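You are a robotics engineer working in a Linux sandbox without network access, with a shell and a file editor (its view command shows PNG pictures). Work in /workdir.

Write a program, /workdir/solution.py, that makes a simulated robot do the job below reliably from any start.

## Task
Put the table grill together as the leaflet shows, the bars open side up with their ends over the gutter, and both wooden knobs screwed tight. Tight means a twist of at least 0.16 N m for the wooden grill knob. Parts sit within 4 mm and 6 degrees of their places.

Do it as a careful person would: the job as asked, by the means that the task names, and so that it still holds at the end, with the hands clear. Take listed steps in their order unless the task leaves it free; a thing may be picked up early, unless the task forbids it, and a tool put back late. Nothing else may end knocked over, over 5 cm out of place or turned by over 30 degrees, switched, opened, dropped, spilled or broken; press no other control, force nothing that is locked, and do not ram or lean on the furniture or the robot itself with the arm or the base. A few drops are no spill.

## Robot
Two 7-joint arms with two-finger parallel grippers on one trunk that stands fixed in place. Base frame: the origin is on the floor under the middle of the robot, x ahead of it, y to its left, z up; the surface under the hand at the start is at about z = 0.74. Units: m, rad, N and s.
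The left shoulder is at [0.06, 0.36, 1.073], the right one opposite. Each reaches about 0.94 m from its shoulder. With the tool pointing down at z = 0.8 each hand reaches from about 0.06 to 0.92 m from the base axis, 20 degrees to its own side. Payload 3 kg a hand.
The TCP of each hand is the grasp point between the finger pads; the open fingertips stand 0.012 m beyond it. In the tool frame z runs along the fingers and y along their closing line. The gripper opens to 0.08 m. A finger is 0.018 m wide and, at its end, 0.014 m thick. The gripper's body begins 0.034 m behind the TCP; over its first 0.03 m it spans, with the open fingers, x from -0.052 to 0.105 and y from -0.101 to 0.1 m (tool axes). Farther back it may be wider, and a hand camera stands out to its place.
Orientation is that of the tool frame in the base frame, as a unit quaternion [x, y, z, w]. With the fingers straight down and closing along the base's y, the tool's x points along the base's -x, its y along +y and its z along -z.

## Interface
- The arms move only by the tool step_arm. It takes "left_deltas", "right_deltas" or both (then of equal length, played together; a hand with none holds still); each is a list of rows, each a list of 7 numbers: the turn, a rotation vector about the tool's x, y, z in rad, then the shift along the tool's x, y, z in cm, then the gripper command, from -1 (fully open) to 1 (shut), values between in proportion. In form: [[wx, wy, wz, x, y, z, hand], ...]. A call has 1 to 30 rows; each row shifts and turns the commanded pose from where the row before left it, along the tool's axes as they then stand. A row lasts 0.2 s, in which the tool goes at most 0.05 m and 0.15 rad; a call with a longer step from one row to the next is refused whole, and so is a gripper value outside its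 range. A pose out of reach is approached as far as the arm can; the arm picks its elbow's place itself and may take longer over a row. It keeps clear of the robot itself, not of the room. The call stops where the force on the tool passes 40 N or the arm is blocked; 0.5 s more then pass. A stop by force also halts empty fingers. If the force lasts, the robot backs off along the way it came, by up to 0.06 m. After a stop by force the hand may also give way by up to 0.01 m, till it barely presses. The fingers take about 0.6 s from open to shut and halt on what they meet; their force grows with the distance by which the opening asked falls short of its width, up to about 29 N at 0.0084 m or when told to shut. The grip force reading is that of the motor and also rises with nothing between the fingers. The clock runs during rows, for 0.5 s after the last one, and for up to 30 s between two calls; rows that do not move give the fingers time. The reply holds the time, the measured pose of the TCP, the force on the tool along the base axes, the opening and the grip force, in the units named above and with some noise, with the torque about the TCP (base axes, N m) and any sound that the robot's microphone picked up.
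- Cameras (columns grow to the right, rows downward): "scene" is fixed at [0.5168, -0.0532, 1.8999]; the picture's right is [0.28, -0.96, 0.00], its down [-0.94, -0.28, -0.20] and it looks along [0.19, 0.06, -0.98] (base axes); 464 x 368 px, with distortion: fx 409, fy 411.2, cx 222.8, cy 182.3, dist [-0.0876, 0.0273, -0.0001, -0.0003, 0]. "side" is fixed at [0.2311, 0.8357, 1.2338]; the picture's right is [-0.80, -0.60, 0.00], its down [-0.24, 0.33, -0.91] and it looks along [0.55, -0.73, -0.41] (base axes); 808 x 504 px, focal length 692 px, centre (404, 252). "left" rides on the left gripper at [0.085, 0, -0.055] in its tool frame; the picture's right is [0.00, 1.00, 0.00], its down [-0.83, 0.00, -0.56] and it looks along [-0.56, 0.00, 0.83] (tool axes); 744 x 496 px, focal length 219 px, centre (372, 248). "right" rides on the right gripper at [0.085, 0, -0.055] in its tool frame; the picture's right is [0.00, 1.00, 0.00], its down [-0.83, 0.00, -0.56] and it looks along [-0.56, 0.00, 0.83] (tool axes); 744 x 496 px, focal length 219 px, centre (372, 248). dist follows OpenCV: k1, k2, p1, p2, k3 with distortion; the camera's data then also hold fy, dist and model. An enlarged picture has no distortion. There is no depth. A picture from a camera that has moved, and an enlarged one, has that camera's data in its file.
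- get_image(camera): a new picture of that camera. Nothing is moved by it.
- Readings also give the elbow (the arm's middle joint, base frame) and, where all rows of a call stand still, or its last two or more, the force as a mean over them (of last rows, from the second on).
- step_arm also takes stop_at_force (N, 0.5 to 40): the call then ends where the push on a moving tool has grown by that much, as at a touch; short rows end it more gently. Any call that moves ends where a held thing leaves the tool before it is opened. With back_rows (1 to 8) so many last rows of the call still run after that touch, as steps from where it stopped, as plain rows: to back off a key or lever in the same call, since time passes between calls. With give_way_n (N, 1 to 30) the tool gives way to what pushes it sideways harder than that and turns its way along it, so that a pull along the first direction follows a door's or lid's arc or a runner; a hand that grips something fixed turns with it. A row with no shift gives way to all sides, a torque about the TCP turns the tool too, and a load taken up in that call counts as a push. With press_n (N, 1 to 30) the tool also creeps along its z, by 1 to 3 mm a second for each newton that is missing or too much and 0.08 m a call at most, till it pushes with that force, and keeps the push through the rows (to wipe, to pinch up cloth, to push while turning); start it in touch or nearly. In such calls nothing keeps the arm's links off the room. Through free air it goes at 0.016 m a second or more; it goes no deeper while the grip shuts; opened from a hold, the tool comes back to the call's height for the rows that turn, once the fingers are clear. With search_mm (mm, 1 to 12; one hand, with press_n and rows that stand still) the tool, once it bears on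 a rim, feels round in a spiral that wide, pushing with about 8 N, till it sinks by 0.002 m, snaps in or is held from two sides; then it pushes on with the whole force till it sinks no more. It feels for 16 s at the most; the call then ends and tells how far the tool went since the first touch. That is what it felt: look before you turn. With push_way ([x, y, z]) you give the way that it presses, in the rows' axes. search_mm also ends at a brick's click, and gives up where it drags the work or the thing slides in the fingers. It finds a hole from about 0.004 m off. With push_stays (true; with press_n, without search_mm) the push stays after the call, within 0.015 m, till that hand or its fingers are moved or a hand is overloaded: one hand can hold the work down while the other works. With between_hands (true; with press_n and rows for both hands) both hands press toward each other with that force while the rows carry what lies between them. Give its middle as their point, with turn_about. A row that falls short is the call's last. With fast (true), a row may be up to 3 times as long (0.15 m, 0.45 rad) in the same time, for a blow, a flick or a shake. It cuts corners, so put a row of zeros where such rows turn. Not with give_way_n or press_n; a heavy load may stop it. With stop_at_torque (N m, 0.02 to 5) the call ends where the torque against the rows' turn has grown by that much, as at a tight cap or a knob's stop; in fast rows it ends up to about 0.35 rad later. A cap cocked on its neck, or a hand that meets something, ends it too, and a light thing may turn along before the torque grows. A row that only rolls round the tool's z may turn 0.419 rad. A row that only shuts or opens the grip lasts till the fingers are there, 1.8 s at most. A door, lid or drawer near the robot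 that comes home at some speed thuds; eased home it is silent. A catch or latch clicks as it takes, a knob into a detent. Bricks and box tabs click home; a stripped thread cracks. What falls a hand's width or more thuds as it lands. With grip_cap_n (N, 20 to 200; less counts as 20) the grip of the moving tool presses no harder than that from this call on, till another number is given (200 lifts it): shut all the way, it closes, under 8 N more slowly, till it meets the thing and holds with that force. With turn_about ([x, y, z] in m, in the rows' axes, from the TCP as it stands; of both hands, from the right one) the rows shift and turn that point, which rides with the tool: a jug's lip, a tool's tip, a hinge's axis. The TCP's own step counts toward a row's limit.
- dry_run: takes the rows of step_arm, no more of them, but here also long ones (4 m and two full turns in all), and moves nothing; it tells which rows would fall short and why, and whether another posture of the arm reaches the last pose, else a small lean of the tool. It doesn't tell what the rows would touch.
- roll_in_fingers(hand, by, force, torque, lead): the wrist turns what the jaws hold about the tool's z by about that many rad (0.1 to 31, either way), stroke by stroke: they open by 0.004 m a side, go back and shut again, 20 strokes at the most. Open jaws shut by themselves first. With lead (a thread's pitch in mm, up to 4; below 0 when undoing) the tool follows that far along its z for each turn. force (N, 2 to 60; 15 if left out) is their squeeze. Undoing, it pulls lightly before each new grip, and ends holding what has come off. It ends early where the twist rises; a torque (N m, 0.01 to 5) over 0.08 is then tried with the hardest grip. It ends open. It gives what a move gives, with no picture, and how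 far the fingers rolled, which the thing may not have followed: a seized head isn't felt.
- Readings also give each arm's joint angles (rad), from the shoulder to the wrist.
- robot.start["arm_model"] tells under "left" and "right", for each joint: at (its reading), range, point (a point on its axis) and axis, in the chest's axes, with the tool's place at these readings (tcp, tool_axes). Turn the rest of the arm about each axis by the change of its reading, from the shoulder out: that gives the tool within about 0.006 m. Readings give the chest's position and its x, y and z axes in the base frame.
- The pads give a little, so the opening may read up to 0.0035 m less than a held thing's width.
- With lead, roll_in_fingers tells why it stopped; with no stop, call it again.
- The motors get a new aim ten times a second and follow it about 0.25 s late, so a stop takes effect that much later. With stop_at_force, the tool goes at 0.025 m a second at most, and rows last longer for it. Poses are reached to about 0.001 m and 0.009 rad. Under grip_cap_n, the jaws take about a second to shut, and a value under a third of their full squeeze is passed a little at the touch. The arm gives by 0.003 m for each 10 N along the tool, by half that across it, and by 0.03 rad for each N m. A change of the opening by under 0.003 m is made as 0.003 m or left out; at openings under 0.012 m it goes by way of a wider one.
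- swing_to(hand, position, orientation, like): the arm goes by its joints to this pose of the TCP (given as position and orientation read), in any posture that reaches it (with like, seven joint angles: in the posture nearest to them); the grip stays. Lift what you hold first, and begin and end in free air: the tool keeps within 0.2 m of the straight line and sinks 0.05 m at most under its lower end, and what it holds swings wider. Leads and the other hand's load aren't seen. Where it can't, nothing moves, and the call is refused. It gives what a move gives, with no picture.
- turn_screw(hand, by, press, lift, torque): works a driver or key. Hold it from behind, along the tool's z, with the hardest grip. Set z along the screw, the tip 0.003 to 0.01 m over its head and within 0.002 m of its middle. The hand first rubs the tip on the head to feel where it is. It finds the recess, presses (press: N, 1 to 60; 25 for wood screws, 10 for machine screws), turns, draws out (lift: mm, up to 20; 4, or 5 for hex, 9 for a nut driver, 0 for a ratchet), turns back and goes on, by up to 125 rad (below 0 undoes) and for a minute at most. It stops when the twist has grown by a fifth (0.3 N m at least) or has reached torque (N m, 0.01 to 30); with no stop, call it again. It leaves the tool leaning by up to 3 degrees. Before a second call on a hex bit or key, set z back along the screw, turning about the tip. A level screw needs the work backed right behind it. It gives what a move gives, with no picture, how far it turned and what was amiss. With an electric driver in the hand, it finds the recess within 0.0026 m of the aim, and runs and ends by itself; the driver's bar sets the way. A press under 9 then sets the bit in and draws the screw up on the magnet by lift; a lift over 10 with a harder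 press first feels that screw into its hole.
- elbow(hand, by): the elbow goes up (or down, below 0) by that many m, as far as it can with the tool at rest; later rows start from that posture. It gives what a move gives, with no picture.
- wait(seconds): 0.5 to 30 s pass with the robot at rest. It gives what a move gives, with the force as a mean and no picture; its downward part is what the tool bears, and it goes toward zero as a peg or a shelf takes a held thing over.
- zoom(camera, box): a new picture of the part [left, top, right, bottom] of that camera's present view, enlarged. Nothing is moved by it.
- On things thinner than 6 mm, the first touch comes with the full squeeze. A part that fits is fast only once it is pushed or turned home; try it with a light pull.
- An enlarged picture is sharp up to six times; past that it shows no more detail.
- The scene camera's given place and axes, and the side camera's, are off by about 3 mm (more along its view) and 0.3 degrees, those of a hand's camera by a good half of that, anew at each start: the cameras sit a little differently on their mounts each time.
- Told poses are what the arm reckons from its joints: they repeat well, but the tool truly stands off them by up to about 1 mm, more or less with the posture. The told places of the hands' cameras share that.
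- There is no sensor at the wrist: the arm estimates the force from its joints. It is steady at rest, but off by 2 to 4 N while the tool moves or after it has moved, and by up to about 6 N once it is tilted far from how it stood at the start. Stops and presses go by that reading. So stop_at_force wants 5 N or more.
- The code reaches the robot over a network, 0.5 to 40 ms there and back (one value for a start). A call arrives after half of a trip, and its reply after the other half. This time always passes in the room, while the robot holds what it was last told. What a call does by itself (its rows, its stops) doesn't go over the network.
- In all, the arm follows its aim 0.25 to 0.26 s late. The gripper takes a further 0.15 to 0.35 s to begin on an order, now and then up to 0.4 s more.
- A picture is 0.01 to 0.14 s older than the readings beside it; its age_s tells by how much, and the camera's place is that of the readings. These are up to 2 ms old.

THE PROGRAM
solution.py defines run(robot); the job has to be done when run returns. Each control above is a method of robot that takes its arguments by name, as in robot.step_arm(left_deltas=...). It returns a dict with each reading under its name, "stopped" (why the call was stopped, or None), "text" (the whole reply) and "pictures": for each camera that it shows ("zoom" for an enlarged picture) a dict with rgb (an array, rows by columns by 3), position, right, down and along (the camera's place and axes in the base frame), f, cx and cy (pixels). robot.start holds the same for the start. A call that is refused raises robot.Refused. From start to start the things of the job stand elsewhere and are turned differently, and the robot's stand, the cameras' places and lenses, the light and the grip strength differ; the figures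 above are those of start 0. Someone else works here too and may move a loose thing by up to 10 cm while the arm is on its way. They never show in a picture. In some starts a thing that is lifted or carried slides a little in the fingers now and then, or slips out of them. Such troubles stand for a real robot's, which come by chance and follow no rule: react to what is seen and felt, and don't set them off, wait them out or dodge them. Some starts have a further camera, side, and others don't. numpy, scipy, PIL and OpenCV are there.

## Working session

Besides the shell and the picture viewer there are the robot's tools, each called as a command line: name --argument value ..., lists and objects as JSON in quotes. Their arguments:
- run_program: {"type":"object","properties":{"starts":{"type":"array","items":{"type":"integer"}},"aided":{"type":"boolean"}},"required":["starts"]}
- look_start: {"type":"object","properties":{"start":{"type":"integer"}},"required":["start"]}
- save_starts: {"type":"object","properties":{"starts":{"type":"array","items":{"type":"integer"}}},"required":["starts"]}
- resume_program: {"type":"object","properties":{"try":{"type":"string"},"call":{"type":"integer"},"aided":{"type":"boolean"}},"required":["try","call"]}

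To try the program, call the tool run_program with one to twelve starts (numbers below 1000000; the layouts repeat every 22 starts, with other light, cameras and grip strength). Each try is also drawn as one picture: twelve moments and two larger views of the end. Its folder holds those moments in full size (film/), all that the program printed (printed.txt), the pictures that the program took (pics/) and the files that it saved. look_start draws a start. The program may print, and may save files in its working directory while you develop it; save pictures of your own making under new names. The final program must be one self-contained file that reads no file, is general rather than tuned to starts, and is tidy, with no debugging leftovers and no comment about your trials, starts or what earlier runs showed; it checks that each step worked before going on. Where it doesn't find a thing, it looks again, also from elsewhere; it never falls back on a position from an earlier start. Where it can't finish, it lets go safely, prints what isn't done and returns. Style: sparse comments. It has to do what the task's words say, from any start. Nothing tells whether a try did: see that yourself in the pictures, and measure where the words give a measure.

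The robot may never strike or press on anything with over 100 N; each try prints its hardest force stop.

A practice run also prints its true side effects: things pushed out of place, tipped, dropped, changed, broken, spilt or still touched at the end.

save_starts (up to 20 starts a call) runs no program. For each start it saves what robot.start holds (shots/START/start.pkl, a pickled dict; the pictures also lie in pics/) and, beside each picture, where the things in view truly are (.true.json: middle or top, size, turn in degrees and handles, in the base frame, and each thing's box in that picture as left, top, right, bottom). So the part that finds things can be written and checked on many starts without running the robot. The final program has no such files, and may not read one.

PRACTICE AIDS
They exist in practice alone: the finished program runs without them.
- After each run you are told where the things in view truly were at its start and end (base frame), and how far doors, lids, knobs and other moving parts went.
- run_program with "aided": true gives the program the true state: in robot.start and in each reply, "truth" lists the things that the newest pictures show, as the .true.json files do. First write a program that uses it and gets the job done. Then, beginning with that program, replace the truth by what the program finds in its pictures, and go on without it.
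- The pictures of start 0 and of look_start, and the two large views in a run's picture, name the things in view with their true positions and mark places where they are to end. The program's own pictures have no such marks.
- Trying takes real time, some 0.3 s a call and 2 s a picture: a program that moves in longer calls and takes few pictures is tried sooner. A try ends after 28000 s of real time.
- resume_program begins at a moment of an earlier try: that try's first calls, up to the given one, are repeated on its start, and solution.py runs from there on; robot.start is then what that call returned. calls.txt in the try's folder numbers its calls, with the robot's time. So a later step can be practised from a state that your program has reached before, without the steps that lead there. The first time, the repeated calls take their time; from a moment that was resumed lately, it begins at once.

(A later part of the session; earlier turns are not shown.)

View /workdir/dev/m.jpg

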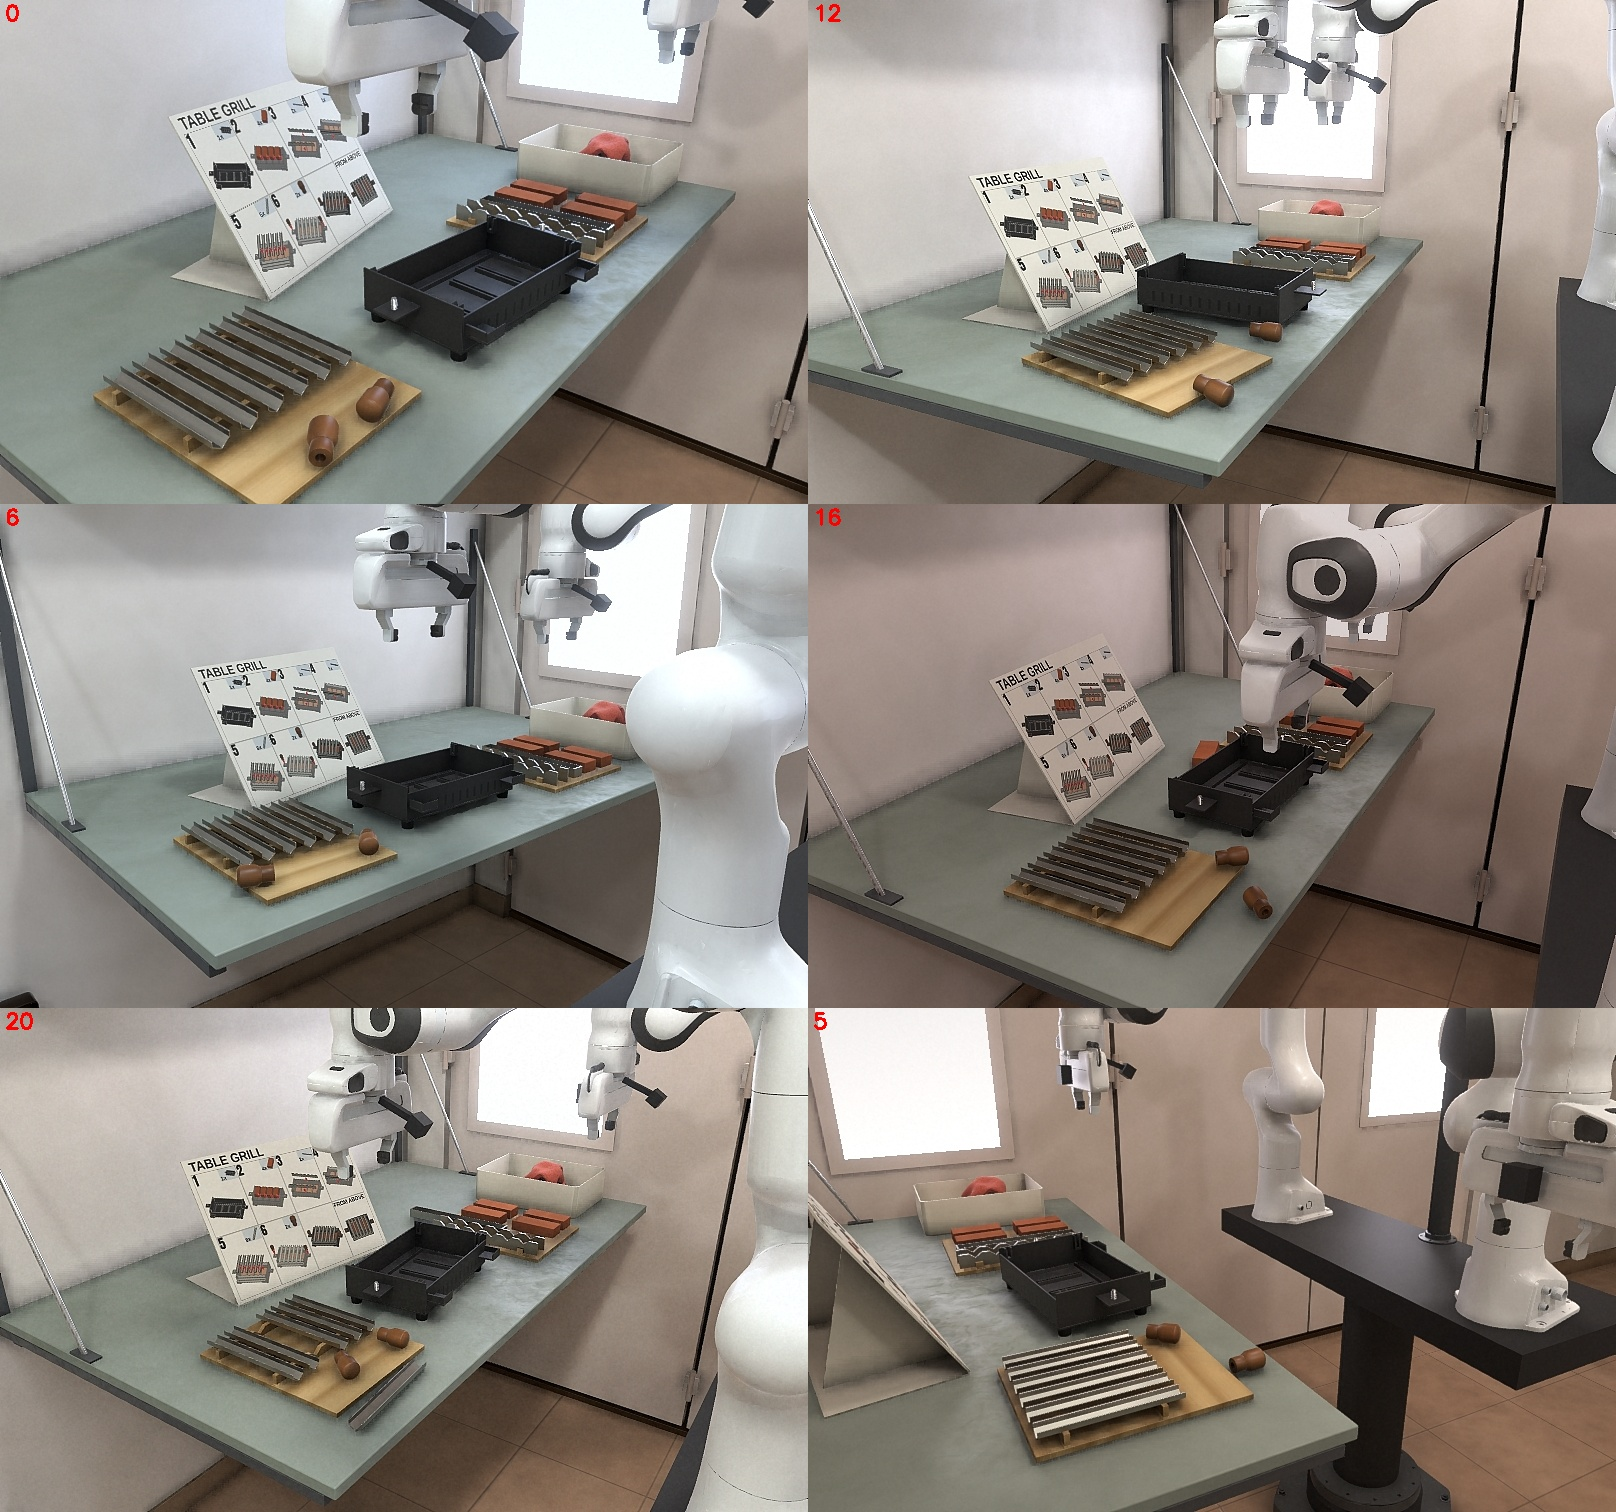

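```bash
cd /workdir && wc -l src/*.py && cat src/00_head.py src/05_dev.py src/10_shapes.py src/30_robot.py
```

```text
    85 src/00_head.py
    63 src/05_dev.py
   216 src/10_shapes.py
   377 src/20_vision.py
   264 src/30_robot.py
   196 src/40_bench.py
   434 src/50_plan.py
   533 src/60_job.py
  2168 total
"""Assembles the table grill. Lengths are in mm, angles in degrees, poses are 4 x 4 matrices."""
import collections
import copy
import functools
import itertools

import cv2
import numpy as np
from numpy.lib.stride_tricks import sliding_window_view
from scipy.spatial import ConvexHull
from scipy.spatial.transform import Rotation

cv2.setNumThreads(1)
RANDOM = np.random.default_rng(0)
norm = np.linalg.norm
inv = np.linalg.inv
UP = np.array([0., 0., 1.])
TABLE, TABLE_BACK = 740, 945
SWING_HEIGHT = TABLE + 270
TIGHT, PITCH = .16, 1.25


# ---------------------------------------------------------------- poses

def pose(place=(0, 0, 0), axes=np.eye(3)):
    T = np.eye(4)
    T[:3, :3], T[:3, 3] = axes, place
    return T


def shift(x=0, y=0, z=0):
    return pose((x, y, z))


def raised(T, height):
    return shift(z=height) @ T


def turn(axis, degrees):
    i, j = {'x': (1, 2), 'y': (2, 0), 'z': (0, 1)}[axis]
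    c, s = np.cos(np.radians(degrees)), np.sin(np.radians(degrees))
    T = np.eye(4)
    T[i, i], T[i, j], T[j, i], T[j, j] = c, -s, s, c
    return T


def apply(T, points):
    return points @ T[:3, :3].T + T[:3, 3]


def nudged(T, step):
    """T shifted and turned (in rad) about its own origin, along the base axes."""
    return pose(T[:3, 3] + step[:3], Rotation.from_rotvec(step[3:]).as_matrix() @ T[:3, :3])


def step_between(A, B):
    return np.r_[B[:3, 3] - A[:3, 3], Rotation.from_matrix(B[:3, :3] @ A[:3, :3].T).as_rotvec()]


def gap(A, B):
    step = step_between(A, B)
    return norm(step[:3]), np.degrees(norm(step[3:]))


def heading(direction):
    return np.degrees(np.arctan2(direction[1], direction[0]))


def wrap(degrees):
    return (degrees + 180) % 360 - 180


def unit(v):
    return v / np.maximum(norm(v, axis=-1, keepdims=True), 1e-9)


def spread(shifts, turns, axes=np.eye(3)):
    """Square root of a pose covariance, from deviations along and about the given axes."""
    root = np.zeros((6, 6))
    root[:3, :3], root[3:, 3:] = axes * shifts, axes * np.radians(turns)
    return root


def grid(low, high, step, z):
    return box(np.arange(low[0], high[0] + 1, step), np.arange(low[1], high[1] + 1, step), [z])


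import time, pickle
np.set_printoptions(precision=1, suppress=True, linewidth=200)
class Dev:
    torques = []; truth = None; count = 0; guesses = []; t0 = time.process_time(); w0 = time.time(); quiet = False; now = 0; calls = 0
    def log(self, *a):
        if not self.quiet:
            print('[%d %.0fs]' % (self.calls, self.now), *map(self.fmt, a), file=open('log.txt', 'a'))
    def fmt(self, x):
        if isinstance(x, (float, np.floating)) or isinstance(x, np.ndarray) and x.ndim == 0: return '%.2f' % x
        if isinstance(x, (list, tuple)): return '(' + ' '.join(map(self.fmt, x)) + ')'
        return str(x)
    def called(self, rig, control, arguments, reply):
        self.calls += 1
        self.now = reply.get('time_s', self.now)
        if reply.get('truth'):
            self.truth = reply['truth']
        extra = [l for l in reply['text'].split('\n') if l.strip() and not l.startswith(('left', 'right', 'chest', 'time', 'truth', 'stops so far'))]
        if control not in ('zoom', 'dry_run') and (extra or reply.get('stopped')):
            self.log('   !', control, (reply.get('stopped') or '').split(';')[0], '|', ' / '.join(e for e in extra if not e.startswith('stopped'))[:400])
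    def guess(self, g):
        self.guesses.append(g)
    def true_things(self):
        KN = {'body': BODY, 'brick': BRICK, 'bearer': BEARER, 'gutter': GUTTER, 'bar': BAR, 'knob': KNOB}
        out = []
        for t in self.truth or []:
            k = KN.get(t['name'].split()[-1])
            if not k: continue
            c = np.array(t['centre']) * 1000; y = t['yaw']
            if k is BODY: T = shift(c[0], c[1], 740) @ turn('z', y) @ shift(y=17.5)
            elif k is KNOB: T = shift(*c) @ (turn('z', y + 180) @ turn('y', 90 - t['tilt']) if t['tilt'] > 45 else turn('y', -90))
            else: T = shift(*c) @ turn('z', y + (90 if k in (BAR, BRICK) else 0))
            out.append(Thing(k, T))
        return out
    def err(self, t):
        c = [u for u in self.true_things() if u.kind is t.kind]
        if not c: return ''
        u = min(c, key=lambda u: norm(u.place - t.place)); d = t.T[:3, 0] @ u.T[:3, 0]
        return 'err%s %.0f' % (t.place - u.place, np.degrees(np.arccos(np.clip(d if t.kind in (BODY, KNOB) else abs(d), -1, 1))))
    def off(self, t):
        c = [norm(u.place - t.place) for u in self.true_things() if u.kind is t.kind]
        return bool(c) and min(c) > 4
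    def say(self, t):
        return '%s %s yaw %.1f pitch %.1f roll %.1f m %.2f %s' % (t.kind.name, t.place, heading(t.T[:3, 0]), np.degrees(np.arcsin(t.T[2, 0])), np.degrees(np.arctan2(t.T[2, 1], t.T[2, 2])), t.match, self.err(t))
    def draw(self, view, things, others=()):
        im = (255 * (view.rgb[..., ::-1] / 255.) ** .65).astype(np.uint8).copy()
        for k, t in enumerate(things):
            idx = view.visible(t, list(others) + list(things), most=1200)
            for a, b in view.project(apply(t.T, t.solid.points[idx])):
                cv2.circle(im, (int(a * 16), int(b * 16)), 12, [(0, 255, 0), (255, 255, 0), (0, 255, 255), (255, 0, 255)][k % 4], -1, cv2.LINE_AA, 4)
        return im
    def show(self, tag, views, things, others=()):
        if self.quiet: return
        t = time.process_time()
        ims = [self.draw(v, things, others) for v in views]
        ims = [cv2.resize(i, None, fx=496 / i.shape[0], fy=496 / i.shape[0]) for i in ims]
        name = '%03d_%s' % (self.calls, tag)
        cv2.imwrite('d' + name + '.jpg', np.hstack(ims), [1, 85])
        pickle.dump(dict(views=[dict(png=cv2.imencode('.png', v.rgb)[1], T=v.T, focal=v.focal, centre=v.centre, doubt=v.doubt, cam=v.camera.name, white=v.camera.white,
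                                     hands=[(('arm',) if s is FOREARM else s.key, T) for s, T in v.hands]) for v in views],
                         things=[(t.kind.name, t.T) for t in things], others=[(t.kind.name, t.T) for t in others if t not in things], truth=self.truth), open('d' + name + '.pkl', 'wb'))
DEV = Dev()


# ---------------------------------------------------------------- shapes

def box(x, y, z):
    return np.array(list(itertools.product(x, y, z)), float)


def prism(axis, span, outline):
    return np.array([np.insert(np.array(p, float), axis, s) for s in span for p in outline])


def lathe(profile, x=0, y=0, sides=16):
    angles = np.arange(sides) * 2 * np.pi / sides
    return np.array([[x + r * np.cos(a), y + r * np.sin(a), z] for r, z in profile for a in angles])


class Solid:
    """A union of convex pieces, with points sampled along its edges."""

    def __init__(self, pieces, step=4, crease=0.9):
        self.corners = np.vstack(pieces)
        self.radius = norm(self.corners, axis=1).max()
        self.low, self.high = self.corners.min(0), self.corners.max(0)
        self.hull = ConvexHull(self.corners).equations
        planes, edges, facets = [], [], []
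        for piece in pieces:
            hull = ConvexHull(piece)
            faces = hull.equations
            planes.append(faces[np.unique(faces.round(4), axis=0, return_index=True)[1]])
            facets += zip(piece[hull.simplices], faces[:, :3])
            for face, k in itertools.product(range(len(faces)), range(3)):
                other = hull.neighbors[face, k]
                if other > face and faces[face, :3] @ faces[other, :3] < 0.9999:
                    a, b = piece[np.delete(hull.simplices[face], k)]
                    count = int(np.ceil(norm(b - a) / step))
                    edges += [[a + (b - a) * (i + .5) / count, unit(b - a), faces[face, :3], faces[other, :3]]
                              for i in range(count)]
        self.planes = np.vstack(planes).astype(np.float32)
        self.first = np.cumsum([0] + [len(p) for p in planes[:-1]])
        points, tangents, left, right = np.array(edges).transpose(1, 0, 2)
        smooth = (left * right).sum(1) > crease
        # An edge that is buried, or lies flat in the union's surface, is no edge.
        covered = sum(self.distance(points + .25 * (np.cos(a) * left + np.sin(a) * np.cross(tangents, left))) < 0
                      for a in (np.arange(24) + .5) * np.pi / 12)
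        keep = ((covered != 12) | smooth) & (covered < 24)
        self.points, self.tangents, self.left, self.right, self.smooth = (
            a[keep] for a in (points, tangents, left, right, smooth))
        self.glances = {}
        triangles, normals = (np.array(a) for a in zip(*facets))
        area = norm(np.cross(triangles[:, 1] - triangles[:, 0], triangles[:, 2] - triangles[:, 0]), axis=1)
        chosen = RANDOM.choice(len(area), 1000, p=area / area.sum())
        spots = np.einsum('ij,ijk->ik', RANDOM.dirichlet((1.5, 1.5, 1.5), len(chosen)), triangles[chosen])
        outside = self.distance(spots + .2 * normals[chosen]) > 0
        self.spots, self.normals = spots[outside], normals[chosen][outside]

    def distance(self, points):
        heights = points.astype(np.float32) @ self.planes[:, :3].T + self.planes[:, 3]
        return np.maximum.reduceat(heights, self.first, axis=1).min(1)

    def nearest(self, points, most):
        points = points[((points > self.low - most) & (points < self.high + most)).all(1)]
        return min(most, self.distance(points).min()) if len(points) else most

    def hides(self, eye, points, margin=-0.15):
        start = self.planes[:, :3] @ eye.astype(np.float32) + self.planes[:, 3] - np.float32(margin)
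        rate = (points - eye).astype(np.float32) @ self.planes[:, :3].T
        cross = -start / np.where(rate == 0, np.float32(1e-9), rate)
        enter = np.maximum.reduceat(np.where(rate < 0, cross, 0), self.first, axis=1)
        leave = np.minimum.reduceat(np.where(rate >= 0, cross, 1), self.first, axis=1)
        return (np.maximum(enter, 0) < np.minimum(leave, 1)).any(1)

    def outline(self, eye, stride=1):
        sight = eye - self.points
        left, right = (sight * self.left).sum(1) > 0, (sight * self.right).sum(1) > 0
        index = np.flatnonzero(np.where(self.smooth, left != right, left | right))[::stride]
        return index[~self.hides(eye, self.points[index])]

    def top(self, T, count):
        """Points on the faces that look upward in the pose T."""
        return self.spots[self.normals @ T[2, :3] > .6][:count]

    def glance(self, eye, count):
        """A few edge points seen from roughly that side, as many across the long axis as along it."""
        key = tuple(np.round(unit(eye) * 7).astype(int))
        if key not in self.glances:
            self.glances[key] = self.outline(unit(np.array(key, float)) * 700, 1 + len(self.points) // 900)
        index = self.glances[key]
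        lengthwise = abs(self.tangents[index, 0]) > .95
        groups = [g for g in (index[lengthwise], index[~lengthwise]) if len(g)]
        return np.concatenate([g[np.linspace(0, len(g) - 1, count // len(groups)).astype(int)] for g in groups])


STUD_U, STUD_TOP, EAR_TOP = 173, 78, 62


def body_pieces():
    """Origin on the table under the middle of the box, x along it, the gutter's brackets toward -y."""
    pieces = [box((-143, 143), (-88, 88), (16, 20))]
    for side in (-1, 1):
        half = [box((140, 143), (-88, 88), (20, 82)),
                box((143, 192), (-20, 20), (59, EAR_TOP)),
                lathe([(4, EAR_TOP), (4, STUD_TOP - 1), (3, STUD_TOP)], STUD_U),
                box((100, 137), (-123, -88), (42, 46)),
                box((134, 137), (-121, -88), (46, 59)),
                prism(0, (100, 137), [(-119, 46), (-123, 46), (-123, 59), (-122, 59), (-119, 52)])]
        for edge, floor in ((-1, 56), (1, 62)):
            half.append(lathe([(11, 0), (11, 16)], 128, 73 * edge))
            half.append(box((129, 140), (72 * edge - 6.5, 72 * edge + 6.5), (floor - 5.5, floor)))
            for cheek in (-1, 1):
                profile = [(2.5, floor), (6.5, floor), (6.5, 82), (5, 82), (2.5, 75)]
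                half.append(prism(0, (129, 140), [(72 * edge + cheek * v, z) for v, z in profile]))
        for pocket, cheek in itertools.product((31.5, 94.5), (-1, 1)):
            profile = [(24, 20), (29, 20), (29, 27), (26, 27)]
            half.append(prism(1, (-45, 45), [(pocket + cheek * u, z) for u, z in profile]))
        pieces += [piece * (side, 1, 1) for piece in half]
        pieces.append(box((-140, 140), (85 * side, 88 * side), (20, 70)))
        profile = [(56.8, 20), (61.3, 20), (61.3, 27), (58.7, 27)]
        pieces.append(prism(0, (-125, 125), [(side * v, z) for v, z in profile]))
    return pieces


def bearer_pieces():
    notches = (np.arange(6) - 2.5) * 42
    starts = [[(-139, -15), (-139, 15)]] + [[(x, -15), (x, 5), (x + 12.8, 15)] for x in notches]
    ends = [[(x, -15), (x, 5), (x - 12.8, 15)] for x in notches] + [[(139, -15), (139, 15)]]
    return [prism(1, (-2, 2), a + b) for a, b in zip(starts, ends)]


def gutter_pieces():
    outer, inner = ([(-y, z) for y, z in half[::-1]] + half
                    for half in ([(12.5, -11), (14.5, -9), (14.5, 11)], [(12.1, -10), (13.5, -8.6), (13.5, 11)]))
    return ([prism(0, (-132, 132), outer[k:k + 2] + inner[k:k + 2]) for k in range(5)]
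            + [prism(0, (129 * side, 132 * side), inner) for side in (-1, 1)])


def bar_pieces():
    flank = [(0, -8.65), (12, .95), (10.5, 1.6), (0, -6.15)]
    wall = [(12, .95), (10.5, 1.6), (10.5, 8.65), (12, 8.65)]
    return [prism(0, (-98, 98), [(side * y, z) for y, z in part]) for side in (-1, 1) for part in (flank, wall)]


def knob_pieces():
    """The axis is x, from the bored neck to the head."""
    profiles = ([(12, -26), (12, -8)], [(12, -8), (16, -.5), (16, 21.5), (11, 26)], [(4.5, -26.3), (4.5, -26)])
    return [lathe(profile, sides=24)[:, [2, 0, 1]] for profile in profiles]


@functools.lru_cache(None)
def hand_solid(opening, camera=True):
    pieces = [prism(1, (-101, 101), [(-20, -34), (20, -34), (31, -55), (31, -105), (-31, -105), (-31, -55)]),
              box((-52, -30), (-17, 17), (-90, -38)),
              lathe([(46, -105), (46, -260)], sides=8)]
    if camera:
        pieces.append(prism(1, (-16, 16), [(72, -52), (95, -43), (114, -68), (96, -90), (72, -90)]))
        pieces.append(box((30, 80), (-10, 10), (-100, -70)))
    for side in (-1, 1):
        face = opening / 2
        pieces.append(box((-9, 9), (face * side, (face + 14) * side), (-7, 12)))
        flare = [(3, -7), (15, -7), (27, -25), (27, -34), (10, -34)]
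        pieces.append(prism(0, (-10, 10), [((face + y) * side, z) for y, z in flare]))
    solid = Solid(pieces, step=7); solid.key = (opening, camera); return solid  # DEV
    return Solid(pieces, step=7)


@functools.lru_cache(None)
def jaw_space(opening):
< truncated lines 326-354 >
...ell a picture has to match for the thing to be taken as there."""

    def __init__(self, name, solid, count, twins, rests, tint, merit):
        self.name, self.solid, self.count, self.twins, self.tint, self.merit = name, solid, count, twins, tint, merit
        self.rests = [shift(z=-apply(R, solid.corners)[:, 2].min()) @ R for R in rests]


LEVEL = np.eye(4)
END_FOR_END = [LEVEL, turn('z', 180)]
TABLE_TINT, STEEL_TINT = (0, 0, .035), (.09, -.01, .05)
BODY = Kind('body', Solid(body_pieces(), 6), 1, [LEVEL], [LEVEL], (.065, .045, .05), .3)
BRICK = Kind('brick', Solid([box((-55, 55), (-22.5, 22.5), (-12.5, 12.5))], 3), 4,
             END_FOR_END + [turn('x', 180), turn('y', 180)], [LEVEL, turn('x', 90)], (.56, -.28, .09), .5)
BEARER = Kind('bearer', Solid(bearer_pieces(), 3), 2, END_FOR_END, [LEVEL, turn('x', 90)], (.11, -.03, .06), .5)
GUTTER = Kind('gutter', Solid(gutter_pieces(), 3), 1, END_FOR_END,
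              [LEVEL, turn('x', 90), turn('x', 180)], STEEL_TINT, .4)
BAR = Kind('bar', Solid(bar_pieces(), 3), 6, END_FOR_END, [LEVEL, turn('x', 60), turn('x', 180)], STEEL_TINT, .48)
KNOB = Kind('knob', Solid(knob_pieces(), 2.5, crease=.6), 2, [turn('x', a) for a in range(0, 360, 15)],
            [LEVEL, turn('y', -90), turn('y', 90)], (.41, -.3, .075), .46)
PARTS, STEEL = [BRICK, BEARER, GUTTER, BAR, KNOB], [BEARER, GUTTER, BAR]
OUTLINE = BODY.solid.points[::20]


# ---------------------------------------------------------------- arms and cameras

class Trouble(Exception):
    """A step went wrong, so that the things have to be looked at anew."""


def tool_down(place, yaw=0, pitch=0):
    """At yaw 0 the hand's camera is toward the robot; pitch swings the fingertips away from it."""
    return shift(*place) @ turn('z', yaw) @ turn('y', 180 - pitch)


def rigid(place, axes):
    return pose(1000 * np.array(place), Rotation.from_matrix(axes).as_matrix())


def eased(count):
    return (1 - np.cos(np.arange(1, count + 1) * np.pi / count)) / 2


class Camera:
    def __init__(self, name, picture):
        self.name, self.lens = name, picture
        self.size = np.array(picture['rgb'].shape[1::-1])
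        self.told = self.told_pose(picture)
        self.fix, self.white = np.eye(4), np.zeros(2, np.float32)

    @staticmethod
    def told_pose(picture):
        return rigid(picture['position'], np.c_[picture['right'], picture['down'], picture['along']])

    def pixels(self, T, points):
        lens, local = self.lens, apply(inv(T), points)
        local[:, 2] = np.maximum(local[:, 2], .2 * norm(local, axis=1))
        matrix = np.array([[lens['f'], 0, lens['cx']], [0, lens.get('fy', lens['f']), lens['cy']], [0, 0, 1]])
        distortion = np.array(lens.get('dist', np.zeros(5)), float)
        return cv2.projectPoints(local, np.zeros(3), np.zeros(3), matrix, distortion)[0][:, 0]


class Arm:
    UPPER, FORE, WRIST_OFFSET, TOOL = 326.6, 392.8, 88, 207

    def __init__(self, name, start):
        model = start['arm_model'][name]
        chest = rigid(start['chest position'], np.transpose(start['chest axes']))
        self.name, self.side = name, 1 if name == 'left' else -1
        self.shoulder = apply(chest, 1000 * np.array(model['point'][1]))
        self.rolls = np.sort(self.side * np.degrees(model['range'][6]))
        self.camera = Camera(name, start['pictures'][name])
        self.opening, self.parked, self.load, self.in_hand, self.grasp = 80, False, None, None, None
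        self.read(start)
        self.mount = inv(self.T) @ self.camera.told

    def read(self, reply):
        def reading(key):
            return np.array(reply[f'{self.name}_{key}'])
        self.width, self.squeeze = 1000 * reading('grip_width'), reading('finger_force')
        self.force, self.elbow = reading('contact_force'), 1000 * reading('elbow')
        self.joints = np.degrees(reading('joint angles'))  # DEV
        self.roll = self.side * np.degrees(reading('joint angles')[6])
        self.stand(pose(1000 * reading('position'), Rotation.from_quat(reading('orientation')).as_matrix()))

    def stand(self, T):
        self.T = T
        if self.load:
            self.load.T = T @ self.in_hand

    def holds(self, grasp):
        width, leeway = grasp.becomes.width, 5 * grasp.rolls
        return self.opening == 0 and max(.6, width - 4 - leeway) < self.width < width + 2.5 + leeway

    def take(self, thing, grasp):
        """The jaws centre and square what they shut on; for the rest it stays as it was seen."""
        slack = step_between(inv(grasp.T), inv(self.T) @ thing.T) * (1, 0, 1, 0, 1, 0)
        self.load, self.in_hand, self.grasp = thing, nudged(inv(grasp.becomes.T), slack), grasp.becomes

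    def overhead(self, T):
        """A pose over that one from which the arm can swing freely."""
        out = (T[:3, 3] - self.shoulder) * (1, 1, 0)
        place = self.shoulder + unit(out) * min(norm(out), 720)
        return pose((*place[:2], max(T[2, 3], SWING_HEIGHT)), T[:3, :3])

    def posture(self, T):
        """With the elbow up: the reach to spare, the forearm's twist and the tool's roll."""
        z = T[:3, 2]
        forearm = unit((T[:3, 3] - self.shoulder) * (1, 1, 0))
        for _ in range(4):
            out = unit(forearm - (forearm @ z) * z)
            arm = T[:3, 3] - self.TOOL * z - self.WRIST_OFFSET * out - self.shoulder
            length, level = norm(arm), unit(arm * (1, 1, 0))
            corner = np.arccos(min(1, (self.FORE ** 2 + length ** 2 - self.UPPER ** 2) / (2 * self.FORE * length)))
            dip = corner + .21 - np.arcsin(arm[2] / length)
            forearm = level * np.cos(dip) - UP * np.sin(dip)
        under = -level * np.sin(dip) - UP * np.cos(dip)
        twist = np.degrees(np.arctan2(z @ np.cross(forearm, under), z @ under))
        roll = np.degrees(np.arctan2(-out @ T[:3, 1], -out @ T[:3, 0]))
        return self.UPPER + self.FORE - length, twist, self.rolls.mean() + wrap(roll - self.rolls.mean())

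    def strain(self, T):
        """How awkward that pose is; infinite where the arm cannot take it."""
        spare, twist, roll = self.posture(T)
        room = min(roll - self.rolls[0], self.rolls[1] - roll)
        if spare < 6 or abs(twist) > 125 or room < 8:
            return np.inf
        return max(0, 25 - spare) / 10 + max(0, abs(twist) - 70) / 30 + max(0, 30 - room) / 15 + abs(roll) / 120

    def line(self, start, goal, speed=45):
        """Poses, one for each row, that turn the way round on which the wrist keeps off its stop."""
        quaternion = Rotation.from_matrix(goal[:3, :3] @ start[:3, :3].T).as_quat()
        swing = heading(goal[:3, 3] - self.shoulder) - heading(start[:3, 3] - self.shoulder)
        roll = self.posture(start)[2]
        natural = swing + self.posture(goal)[2] - (self.roll + wrap(roll - self.roll) if start is self.T else roll)
        yaw = wrap(2 * np.degrees(np.arctan2(quaternion[2], quaternion[3])))
        if abs(yaw) > 30:
            yaw = natural + wrap(yaw - natural)
        step = step_between(start, pose(goal[:3, 3], (turn('z', -yaw) @ goal)[:3, :3]))
        rows = max(norm(step[:3]) / speed, (norm(step[3:]) + np.radians(abs(yaw))) / .145)
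        path = []
        for s in eased(int(np.ceil(1.58 * rows)) or 1):
            T = nudged(start, s * step)
            path.append(pose(T[:3, 3], (turn('z', s * yaw) @ T)[:3, :3]))
        return path

    def through(self, goals, speed=45):
        return [T for start, goal in zip([self.T] + goals, goals) for T in self.line(start, goal, speed)]

    def rows(self, path):
        rows = []
        for A, B in zip([self.T] + path, path):
            step = inv(A) @ B
            turned = Rotation.from_matrix(step[:3, :3]).as_rotvec()
            rows.append(np.r_[turned, step[:3, 3] / 10, 1 - self.opening / 40].tolist())
        return rows

    def solids(self, camera):
        opening = 2 * round(self.width / 2)
        if camera is self.camera:
            return [(hand_solid(opening, False), self.T)]
        along = unit(apply(self.T, np.array([0, 0, -self.TOOL])) - self.elbow)
        across = unit(np.cross(UP, along))
        return [(hand_solid(opening), self.T), (FOREARM, pose(self.elbow, np.c_[across, np.cross(along, across), along]))]


class Rig:
    def __init__(self, robot):
        self.robot = robot
        self.arms = self.left, self.right = Arm('left', robot.start), Arm('right', robot.start)
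        self.scene = Camera('scene', robot.start['pictures']['scene'])

    def other(self, arm):
        return self.right if arm is self.left else self.left

    def call(self, control, **arguments):
        try:
            reply = getattr(self.robot, control)(**arguments)
        except self.robot.Refused as refusal:
            raise Trouble(f'{control} was refused: {refusal}')
        if 'left_position' in reply:
            for arm in self.arms:
                arm.read(reply)
        DEV.called(self, control, arguments, reply)  # DEV
        return reply

    def play(self, paths, **options):
        """Takes the hands along their paths together; tells why they were stopped, if they were."""
        count = max(map(len, paths.values()))
        paths = {arm: path + path[-1:] * (count - len(path)) for arm, path in paths.items()}
        for row in range(0, count, 30):
            rows = {f'{arm.name}_deltas': arm.rows(path[row:row + 30]) for arm, path in paths.items()}
            reply = self.call('step_arm', **rows, **options)
            if reply['stopped']:
                return reply['stopped']

    def shortfall(self, arm, goals):
        """Why the hand cannot go straight through those poses; empty if it can."""
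        path = arm.through(goals)
        rows = arm.rows(path[::-(len(path) // 30 + 1)][::-1])
        reply = self.call('dry_run', **{f'{arm.name}_deltas': rows})
        if 'fall short' in reply['text']: DEV.log('   dry', reply['text'][-400:], arm.joints)  # DEV
        return reply['text'].partition('fall short')[2]

    def swing(self, arm, T):
        """Goes by the joints, which puts the elbow up and unwinds the wrist; does nothing where that is refused."""
        _, twist, roll = arm.posture(T)
        like = (-arm.side * heading(T[:3, 3] - arm.shoulder), 10, 0, 110, -arm.side * twist, 60, arm.side * roll)
        try:
            reply = self.call('swing_to', hand=arm.name, position=(T[:3, 3] / 1000).tolist(), like=np.radians(like).tolist(),
                              orientation=Rotation.from_matrix(T[:3, :3]).as_quat().tolist())
        except Trouble as trouble:
            DEV.log('   swing', trouble)  # DEV
            return
        DEV.log('   swung', arm.name, gap(arm.T, T), arm.joints)  # DEV
        if reply['stopped']:
            raise Trouble(reply['stopped'])

    def move(self, ways, speed=45, within=6):
        """Takes each hand through its poses in free air, and corrects it till it is that near the last."""
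        paths = {arm: arm.through(goals, speed) + goals[-1:] for arm, goals in ways.items()}
        for _ in range(3):
            stopped = self.play(paths)
            if stopped:
                raise Trouble(stopped)
            misses = {arm: np.hypot(*np.multiply(gap(arm.T, goals[-1]), (1, 1.5))) for arm, goals in ways.items()}
            paths = {arm: arm.through(ways[arm][-1:]) + ways[arm][-1:] for arm in ways if misses[arm] > within}
            if not paths or max(misses.values()) > 30:
                break
        for arm in paths: misses[arm] > 6 and DEV.log('   missed', arm.name, step_between(ways[arm][-1], arm.T) * (1, 1, 1, 57, 57, 57), ways[arm][-1][:3].T.ravel(), arm.posture(ways[arm][-1]), arm.force, arm.joints, arm.elbow, self.call('dry_run', **{arm.name + '_deltas': arm.rows(ways[arm][-1:])})['text'][-300:])  # DEV
        if max(misses.values()) > 6:
            raise Trouble('a hand did not get to its place')

    def feel(self, arm, goal, force=6, speed=1.5):
        """A slow straight move that ends at a touch; tells how far it fell short."""
        step = step_between(arm.T, goal)
        count = int(max(norm(step[:3]) / speed, norm(step[3:]) / .02)) + 1
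        self.play({arm: [nudged(arm.T, step * (k + 1) / count) for k in range(count)]}, stop_at_force=force)
        return (goal[:3, 3] - arm.T[:3, 3]) @ unit(step[:3])

    def grip(self, openings):
        for arm, opening in openings.items():
            arm.opening = opening
        self.play({arm: [arm.T] for arm in openings})

    def zoom(self, camera, low, high):
        size = np.clip((high - low) / camera.size, 1 / 6, .999).max() * camera.size
        low = np.clip((low + high - size) / 2, 0, camera.size - size)
        picture = self.call('zoom', camera=camera.name, box=[*map(int, low), *map(int, low + size)])['pictures']['zoom']
        told = camera.told_pose(picture)
        for arm in self.arms:
            if arm.camera is camera:
                arm.stand(told @ inv(arm.mount))
        doubt = spread(.7, .08) if camera is self.scene else spread(.4, .1)
        return View(picture['rgb'], told @ camera.fix, picture['f'], np.array([picture['cx'], picture['cy']]) - .5,
                    doubt, camera, [solid for arm in self.arms for solid in arm.solids(camera)])

    def look(self, arm, points, border=10):
        """An enlarged view of those points from that hand, or from the scene camera if there is none."""
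        camera = arm.camera if arm else self.scene
        pixels = camera.pixels((arm.T @ arm.mount if arm else camera.told) @ camera.fix, points)
        pixels = np.clip(pixels, 0, camera.size)
        return self.zoom(camera, pixels.min(0) - border, pixels.max(0) + border)

    def mosaic(self, low, high, focal=1150):
        """The scene camera's view of that part of the table, put together from enlargements."""
        camera = self.scene
        pixels = camera.pixels(camera.told, grid(low, high, 20, TABLE + 20))
        pixels = pixels[((pixels > 0) & (pixels < camera.size)).all(1)]
        size = np.floor(camera.size * min(1, camera.lens['f'] / focal))
        counts = np.ceil((np.ptp(pixels, axis=0) - 6) / (size - 6)).astype(int)
        corners = pixels.min(0) + np.array(list(np.ndindex(*counts))) * (size - 6)
        return stitch([self.zoom(camera, corner, corner + size) for corner in corners
                       if ((pixels > corner + 3) & (pixels < corner + size - 3)).all(1).sum() > 8])

    def calibrate(self, arm):
        """Finds how the camera truly sits on the hand, from its view of the open fingers."""
        pads = Thing(FingerPads(), arm.T)
        view = self.look(arm, apply(arm.T, pads.solid.points), 18)
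        view.T, view.hands, pads.T = arm.mount, [], np.eye(4)
        grope(pads, [view], spread(2, 0))
        view.T, view.doubt, pads.T = inv(pads.T) @ view.T, spread(2, .17), np.eye(4)
        fit({pads: spread(0, 0)}, [view])
        if pads.match > .4:
            arm.camera.fix = inv(arm.mount) @ view.T
        DEV.log('pads', arm.name, pads.match, arm.camera.fix[:3, 3])  # DEV
```

```bash
cd /workdir && cat src/40_bench.py
```

```text
# ---------------------------------------------------------------- what lies where

TABLE_LOW, TABLE_HIGH = (480, -680), (960, 680)


def resting(along, about, rise=0, tilt=0):
    return spread((along, along, rise), (tilt, tilt, about))


def bottom(solid, T):
    return apply(T, solid.corners)[:, 2].min()


def clearance(solid, T, others, most=10):
    """The least distance from a solid in that pose to those things; below 0 where they overlap."""
    for other in others:
        between = inv(T) @ other.T
        if norm(between[:3, 3]) < solid.radius + other.solid.radius + most:
            most = solid.nearest(apply(between, other.solid.points), most)
            most = other.solid.nearest(apply(inv(between), solid.points), most)
    return most


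def balance_white(view, others):
    """Takes the commonest colour on the middle of the table for the table's."""
    points = grid((570, -300), (900, 300), 12, TABLE)
    colours = chroma(view.colours(points[view.shows(points, others)]))
    white = np.median(colours, 0)
    for radius in (.15, .06, .03, .03):
        off = norm(colours - white, axis=1)
        white = np.median(colours[off <= max(radius, np.percentile(off, 10))], 0)
    view.camera.white = white.astype(np.float32)


def find_body(scene, views, before=None, contents=()):
    """Finds the grill's body, and by it how the scene camera truly stands."""
    brackets = box((-126, -116, -106, 106, 116, 126), (-115, -108, -100), [46.3])

    def brightness(body):
        points = apply(body.T, brackets)
        return np.concatenate([v.colours(points[v.shows(points, [body])])[:, 1] for v in [scene] + views]).mean()

    def inside(body):
        return [Thing(thing.kind, body.T @ inv(before.T) @ thing.T) for thing in contents]

    scene.doubt, bodies = spread(0, 0), []
    for T in Plan(scene, (500, -400), (950, 400), TABLE + 72, 4, rim=220).scan(BODY, LEVEL, TABLE, 4 if contents else 2):
        body = min((Thing(BODY, T @ twin) for twin in END_FOR_END),
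                   key=lambda body: gap(body.T, before.T)[1] if contents else brightness(body))
        grope(body, [scene], resting(4, 1.2), inside(body), 500)
        fit({body: resting(3, 1, 5)}, [scene], inside(body))
        bodies.append(body)
    body = max(bodies, key=lambda body: body.match)
    told, rough = scene.T @ inv(scene.camera.fix), body.T
    grope(body, views, resting(6, .4, 4), inside(body))
    fit({body: resting(5, 1, 5)}, views, inside(body))
    scene.T, scene.doubt, scene.correction = body.T @ inv(rough) @ scene.T, spread(4, .3), np.zeros(6)
    fit({body: resting(3, 1, 3)}, views + [scene], inside(body))
    scene.camera.fix = inv(told) @ scene.T
    return body


def overlap(thing, other):
    if BODY in (thing.kind, other.kind):
        return clearance(thing.solid, thing.T, [other]) < -1.4
    along, off = other.T[:3, 0], thing.place - other.place
    # Long parts that lie in line, one over the other, are one and the same seen twice.
    if thing.kind in STEEL and other.kind in STEEL and abs(along @ thing.T[:3, 0]) > .99:
        if (abs(np.array([along, np.cross(UP, along), UP]) @ off) < (100, 6, 30)).all():
            return True
    inner = apply(inv(other.T) @ thing.T, thing.solid.spots * .75)
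    return ((inner @ other.solid.hull[:, :3].T + other.solid.hull[:, 3]).max(1) < 1).mean() > .07


def judge(kind, T, views, others, tilt=None):
    """Fits a guessed part to the views that show it best; its merit tells how likely it is there."""
    thing = Thing(kind, T)
    spots = apply(T, thing.solid.spots[:30])
    shown = sorted(views[1:], key=lambda v: -v.shows(spots, others).mean() / norm(v.eye - thing.place))
    views = [copy.copy(view) for view in views[:1] + shown[:2]]
    if tilt:
        doubt = resting(0, 12, 0, 2 * tilt) if kind is KNOB else resting(0, 1.5, 0, tilt)
        sight, across = thing.place - views[0].eye, unit(np.cross(UP, T[:3, 0] + .01))
        doubt[:3, :3] = np.c_[np.cross(across, UP) * (2 + kind.solid.radius / 30), across * 2, unit(sight) * 7]
        grope(thing, views, doubt, others, tries=800)
    fit({thing: resting(2, 3, 3, 3)}, views, others)
    thing.merit = thing.match + .25 * min(tinted(thing, views, others), .6)
    return thing


def rolled_right(rivals, views, others, rolls=range(20, 360, 20)):
    """Of those guesses, and of the first rolled about its axis, the one that explains the most."""
    kind, T = rivals[0].kind, rivals[0].T
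    rivals = rivals + [judge(kind, T @ turn('x', roll), views, others, 5) for roll in rolls]
    return max(rivals, key=lambda rival: explained(rival, views, others))


class Search:
    """Finds the parts that the views show besides the known things; the first view is the scene camera's."""
    # For each round: how many ways of lying are tried, how tilted a part may be, and how high it lies.
    ROUNDS = [(1, 1, 11), (2, 1, 11), (3, 2, 11), (1, 5, 11), (3, 5, 30), (2, 5, 50), (2, 5, 78)]

    def __init__(self, views, known):
        self.views, self.known, self.guesses, self.weighed = views, known, [], set()
        for view in views:
            view.doubt = spread(0, 0)

    def likeliest(self, margin=0, spare=0):
        found = list(self.known)
        for guess in sorted(self.guesses, key=lambda guess: guess.kind.merit - guess.merit):
            wanted = sum(thing.kind is guess.kind for thing in found) < guess.kind.count + spare
            likely = guess.merit > guess.kind.merit + margin and guess.place[0] < TABLE_BACK
            if wanted and likely and not any(overlap(guess, thing) for thing in found):
                found.append(guess)
        return found

    def sure(self):
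        return [thing for thing in self.likeliest(.06)
                if thing in self.known or thing in self.weighed or not (thing.kind in STEEL and thing.tipped)]

    def guess(self, kind, T, others, tilt):
        guess = judge(kind, T, self.views, others, tilt)
        self.guesses.append(guess)
        # A bearer looks much the same a notch farther on, and a knob end for end.
        if kind is BEARER and guess.merit > .45:
            self.guesses += [judge(kind, guess.T @ shift(notch), self.views, others) for notch in (-42, 42)]
        if kind is KNOB and .2 < guess.merit < .6:
            self.guesses.append(judge(kind, guess.T @ turn('z', 180), self.views, others, max(tilt, 3)))

    def weigh_rolls(self):
        """A steel part's edges fit nearly as well in a wrong roll, so the doubtful ones are tried in all."""
        sure = self.sure()
        wanted = [kind for kind in STEEL if sum(thing.kind is kind for thing in sure) < kind.count]
        for guess in self.likeliest(-.1, 1):
            if guess.kind in wanted and guess in self.guesses and guess not in {*sure, *self.weighed}:
                rivals = [other for other in self.guesses if other.kind is guess.kind and overlap(guess, other)]
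                best = rolled_right([guess] + rivals, self.views, sure)
                DEV.log('  weighed', DEV.say(guess), guess.merit, '->', DEV.say(best), best.merit)  # DEV
                self.guesses = [other for other in self.guesses if other in sure or other not in rivals] + [best]
                self.weighed.add(best)

    def run(self, earlier):
        plan, tried = Plan(self.views[0], TABLE_LOW, TABLE_HIGH, TABLE + 32, 2), collections.defaultdict(list)
        self.guesses += [judge(thing.kind, thing.T, self.views, self.known) for thing in earlier]
        for rests, tilt, height in self.ROUNDS:
            sure, found = self.sure(), self.likeliest()
            masked = [thing for thing in sure if height < 20 or thing.kind is not BODY]
            for kind in PARTS:
                missing = kind.count - sum(thing.kind is kind for thing in (sure if height < 20 else found))
                for rest in kind.rests[:rests] * (missing > 0):
                    poses = plan.scan(kind, rest, TABLE + height, missing + 6, masked, tried[kind] * (tilt < 5))
                    tried[kind] += poses
                    for T in poses:
                        self.guess(kind, T, sure, tilt)
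            if rests * tilt > 2:
                self.weigh_rolls()
        return self.likeliest()


class Room:
    """How far each place on the table is from its edge and from all that stands there but the things of the job."""
    STEP = 4

    def __init__(self, scene, things):
        size = np.subtract(TABLE_HIGH, TABLE_LOW) // self.STEP
        rgb = scene.plan_view(TABLE_LOW, size, self.STEP, TABLE, cv2.blur(scene.rgb, (3, 3)))
        bare = (likeness(chroma(rgb) - scene.camera.white, TABLE_TINT) > .1) & (rgb.min(2) > 0)
        points = grid(TABLE_LOW, np.subtract(TABLE_HIGH, self.STEP), self.STEP, TABLE)
        free = bare | (abs(apply(inv(things[0].T), points)[:, :2]) < (149, 94)).all(1).reshape(size).T
        knobs = np.zeros_like(free)
        for thing in things:
            back = inv(thing.T)
            hidden = thing.solid.hides(apply(back, scene.eye), apply(back, points), 6).reshape(size).T
            free |= hidden & (bottom(thing.solid, thing.T) < TABLE + 4 or thing.place[2] > TABLE + 45)
            knobs |= hidden & (thing.kind is KNOB)
        _, patches, sizes, _ = cv2.connectedComponentsWithStats(cv2.medianBlur(np.uint8(~free & ~knobs), 5))
        self.patches = [points[patches.T.ravel() == k, :2] for k in range(1, len(sizes)) if sizes[k, cv2.CC_STAT_AREA] > 400]
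        free = cv2.medianBlur(free.astype(np.uint8), 5)
        free[:, :int(np.median(free[len(free) // 5:-len(free) // 5].argmax(1)))] = 0
        self.distances = self.STEP * cv2.distanceTransform(np.pad(free, 1), cv2.DIST_L2, 5)[1:-1, 1:-1]
        cv2.imwrite('room.png', np.hstack([rgb[..., ::-1], np.repeat(np.clip(self.distances * 2 + 60. * free, 0, 255)[..., None], 3, 2).astype(np.uint8)]))  # DEV

    def around(self, points):
        cells = np.round((points[..., :2] - TABLE_LOW) / self.STEP).astype(int)
        cells = np.clip(cells, 0, np.array(self.distances.shape[::-1]) - 1)
        return self.distances[cells[..., 1], cells[..., 0]]

    def brink(self, knob, move=0):
        """How far a knob, shifted by move, stays from the edge of the board it lies on if it rolls a little."""
        if abs(knob.T[2, 0]) > .5 or not TABLE + 22 < knob.place[2] < TABLE + 35 or not self.patches:
            return np.inf
        sides = ConvexHull(min(self.patches, key=lambda patch: norm(patch - knob.place[:2], axis=1).min())).equations
        ends = apply(knob.T, np.array([5, 0, 0])) + move + np.outer((-16, 16), unit(np.cross(UP, knob.T[:3, 0])))
        return -(ends[:, :2] @ sides[:, :2].T + sides[:, 2]).max()
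```

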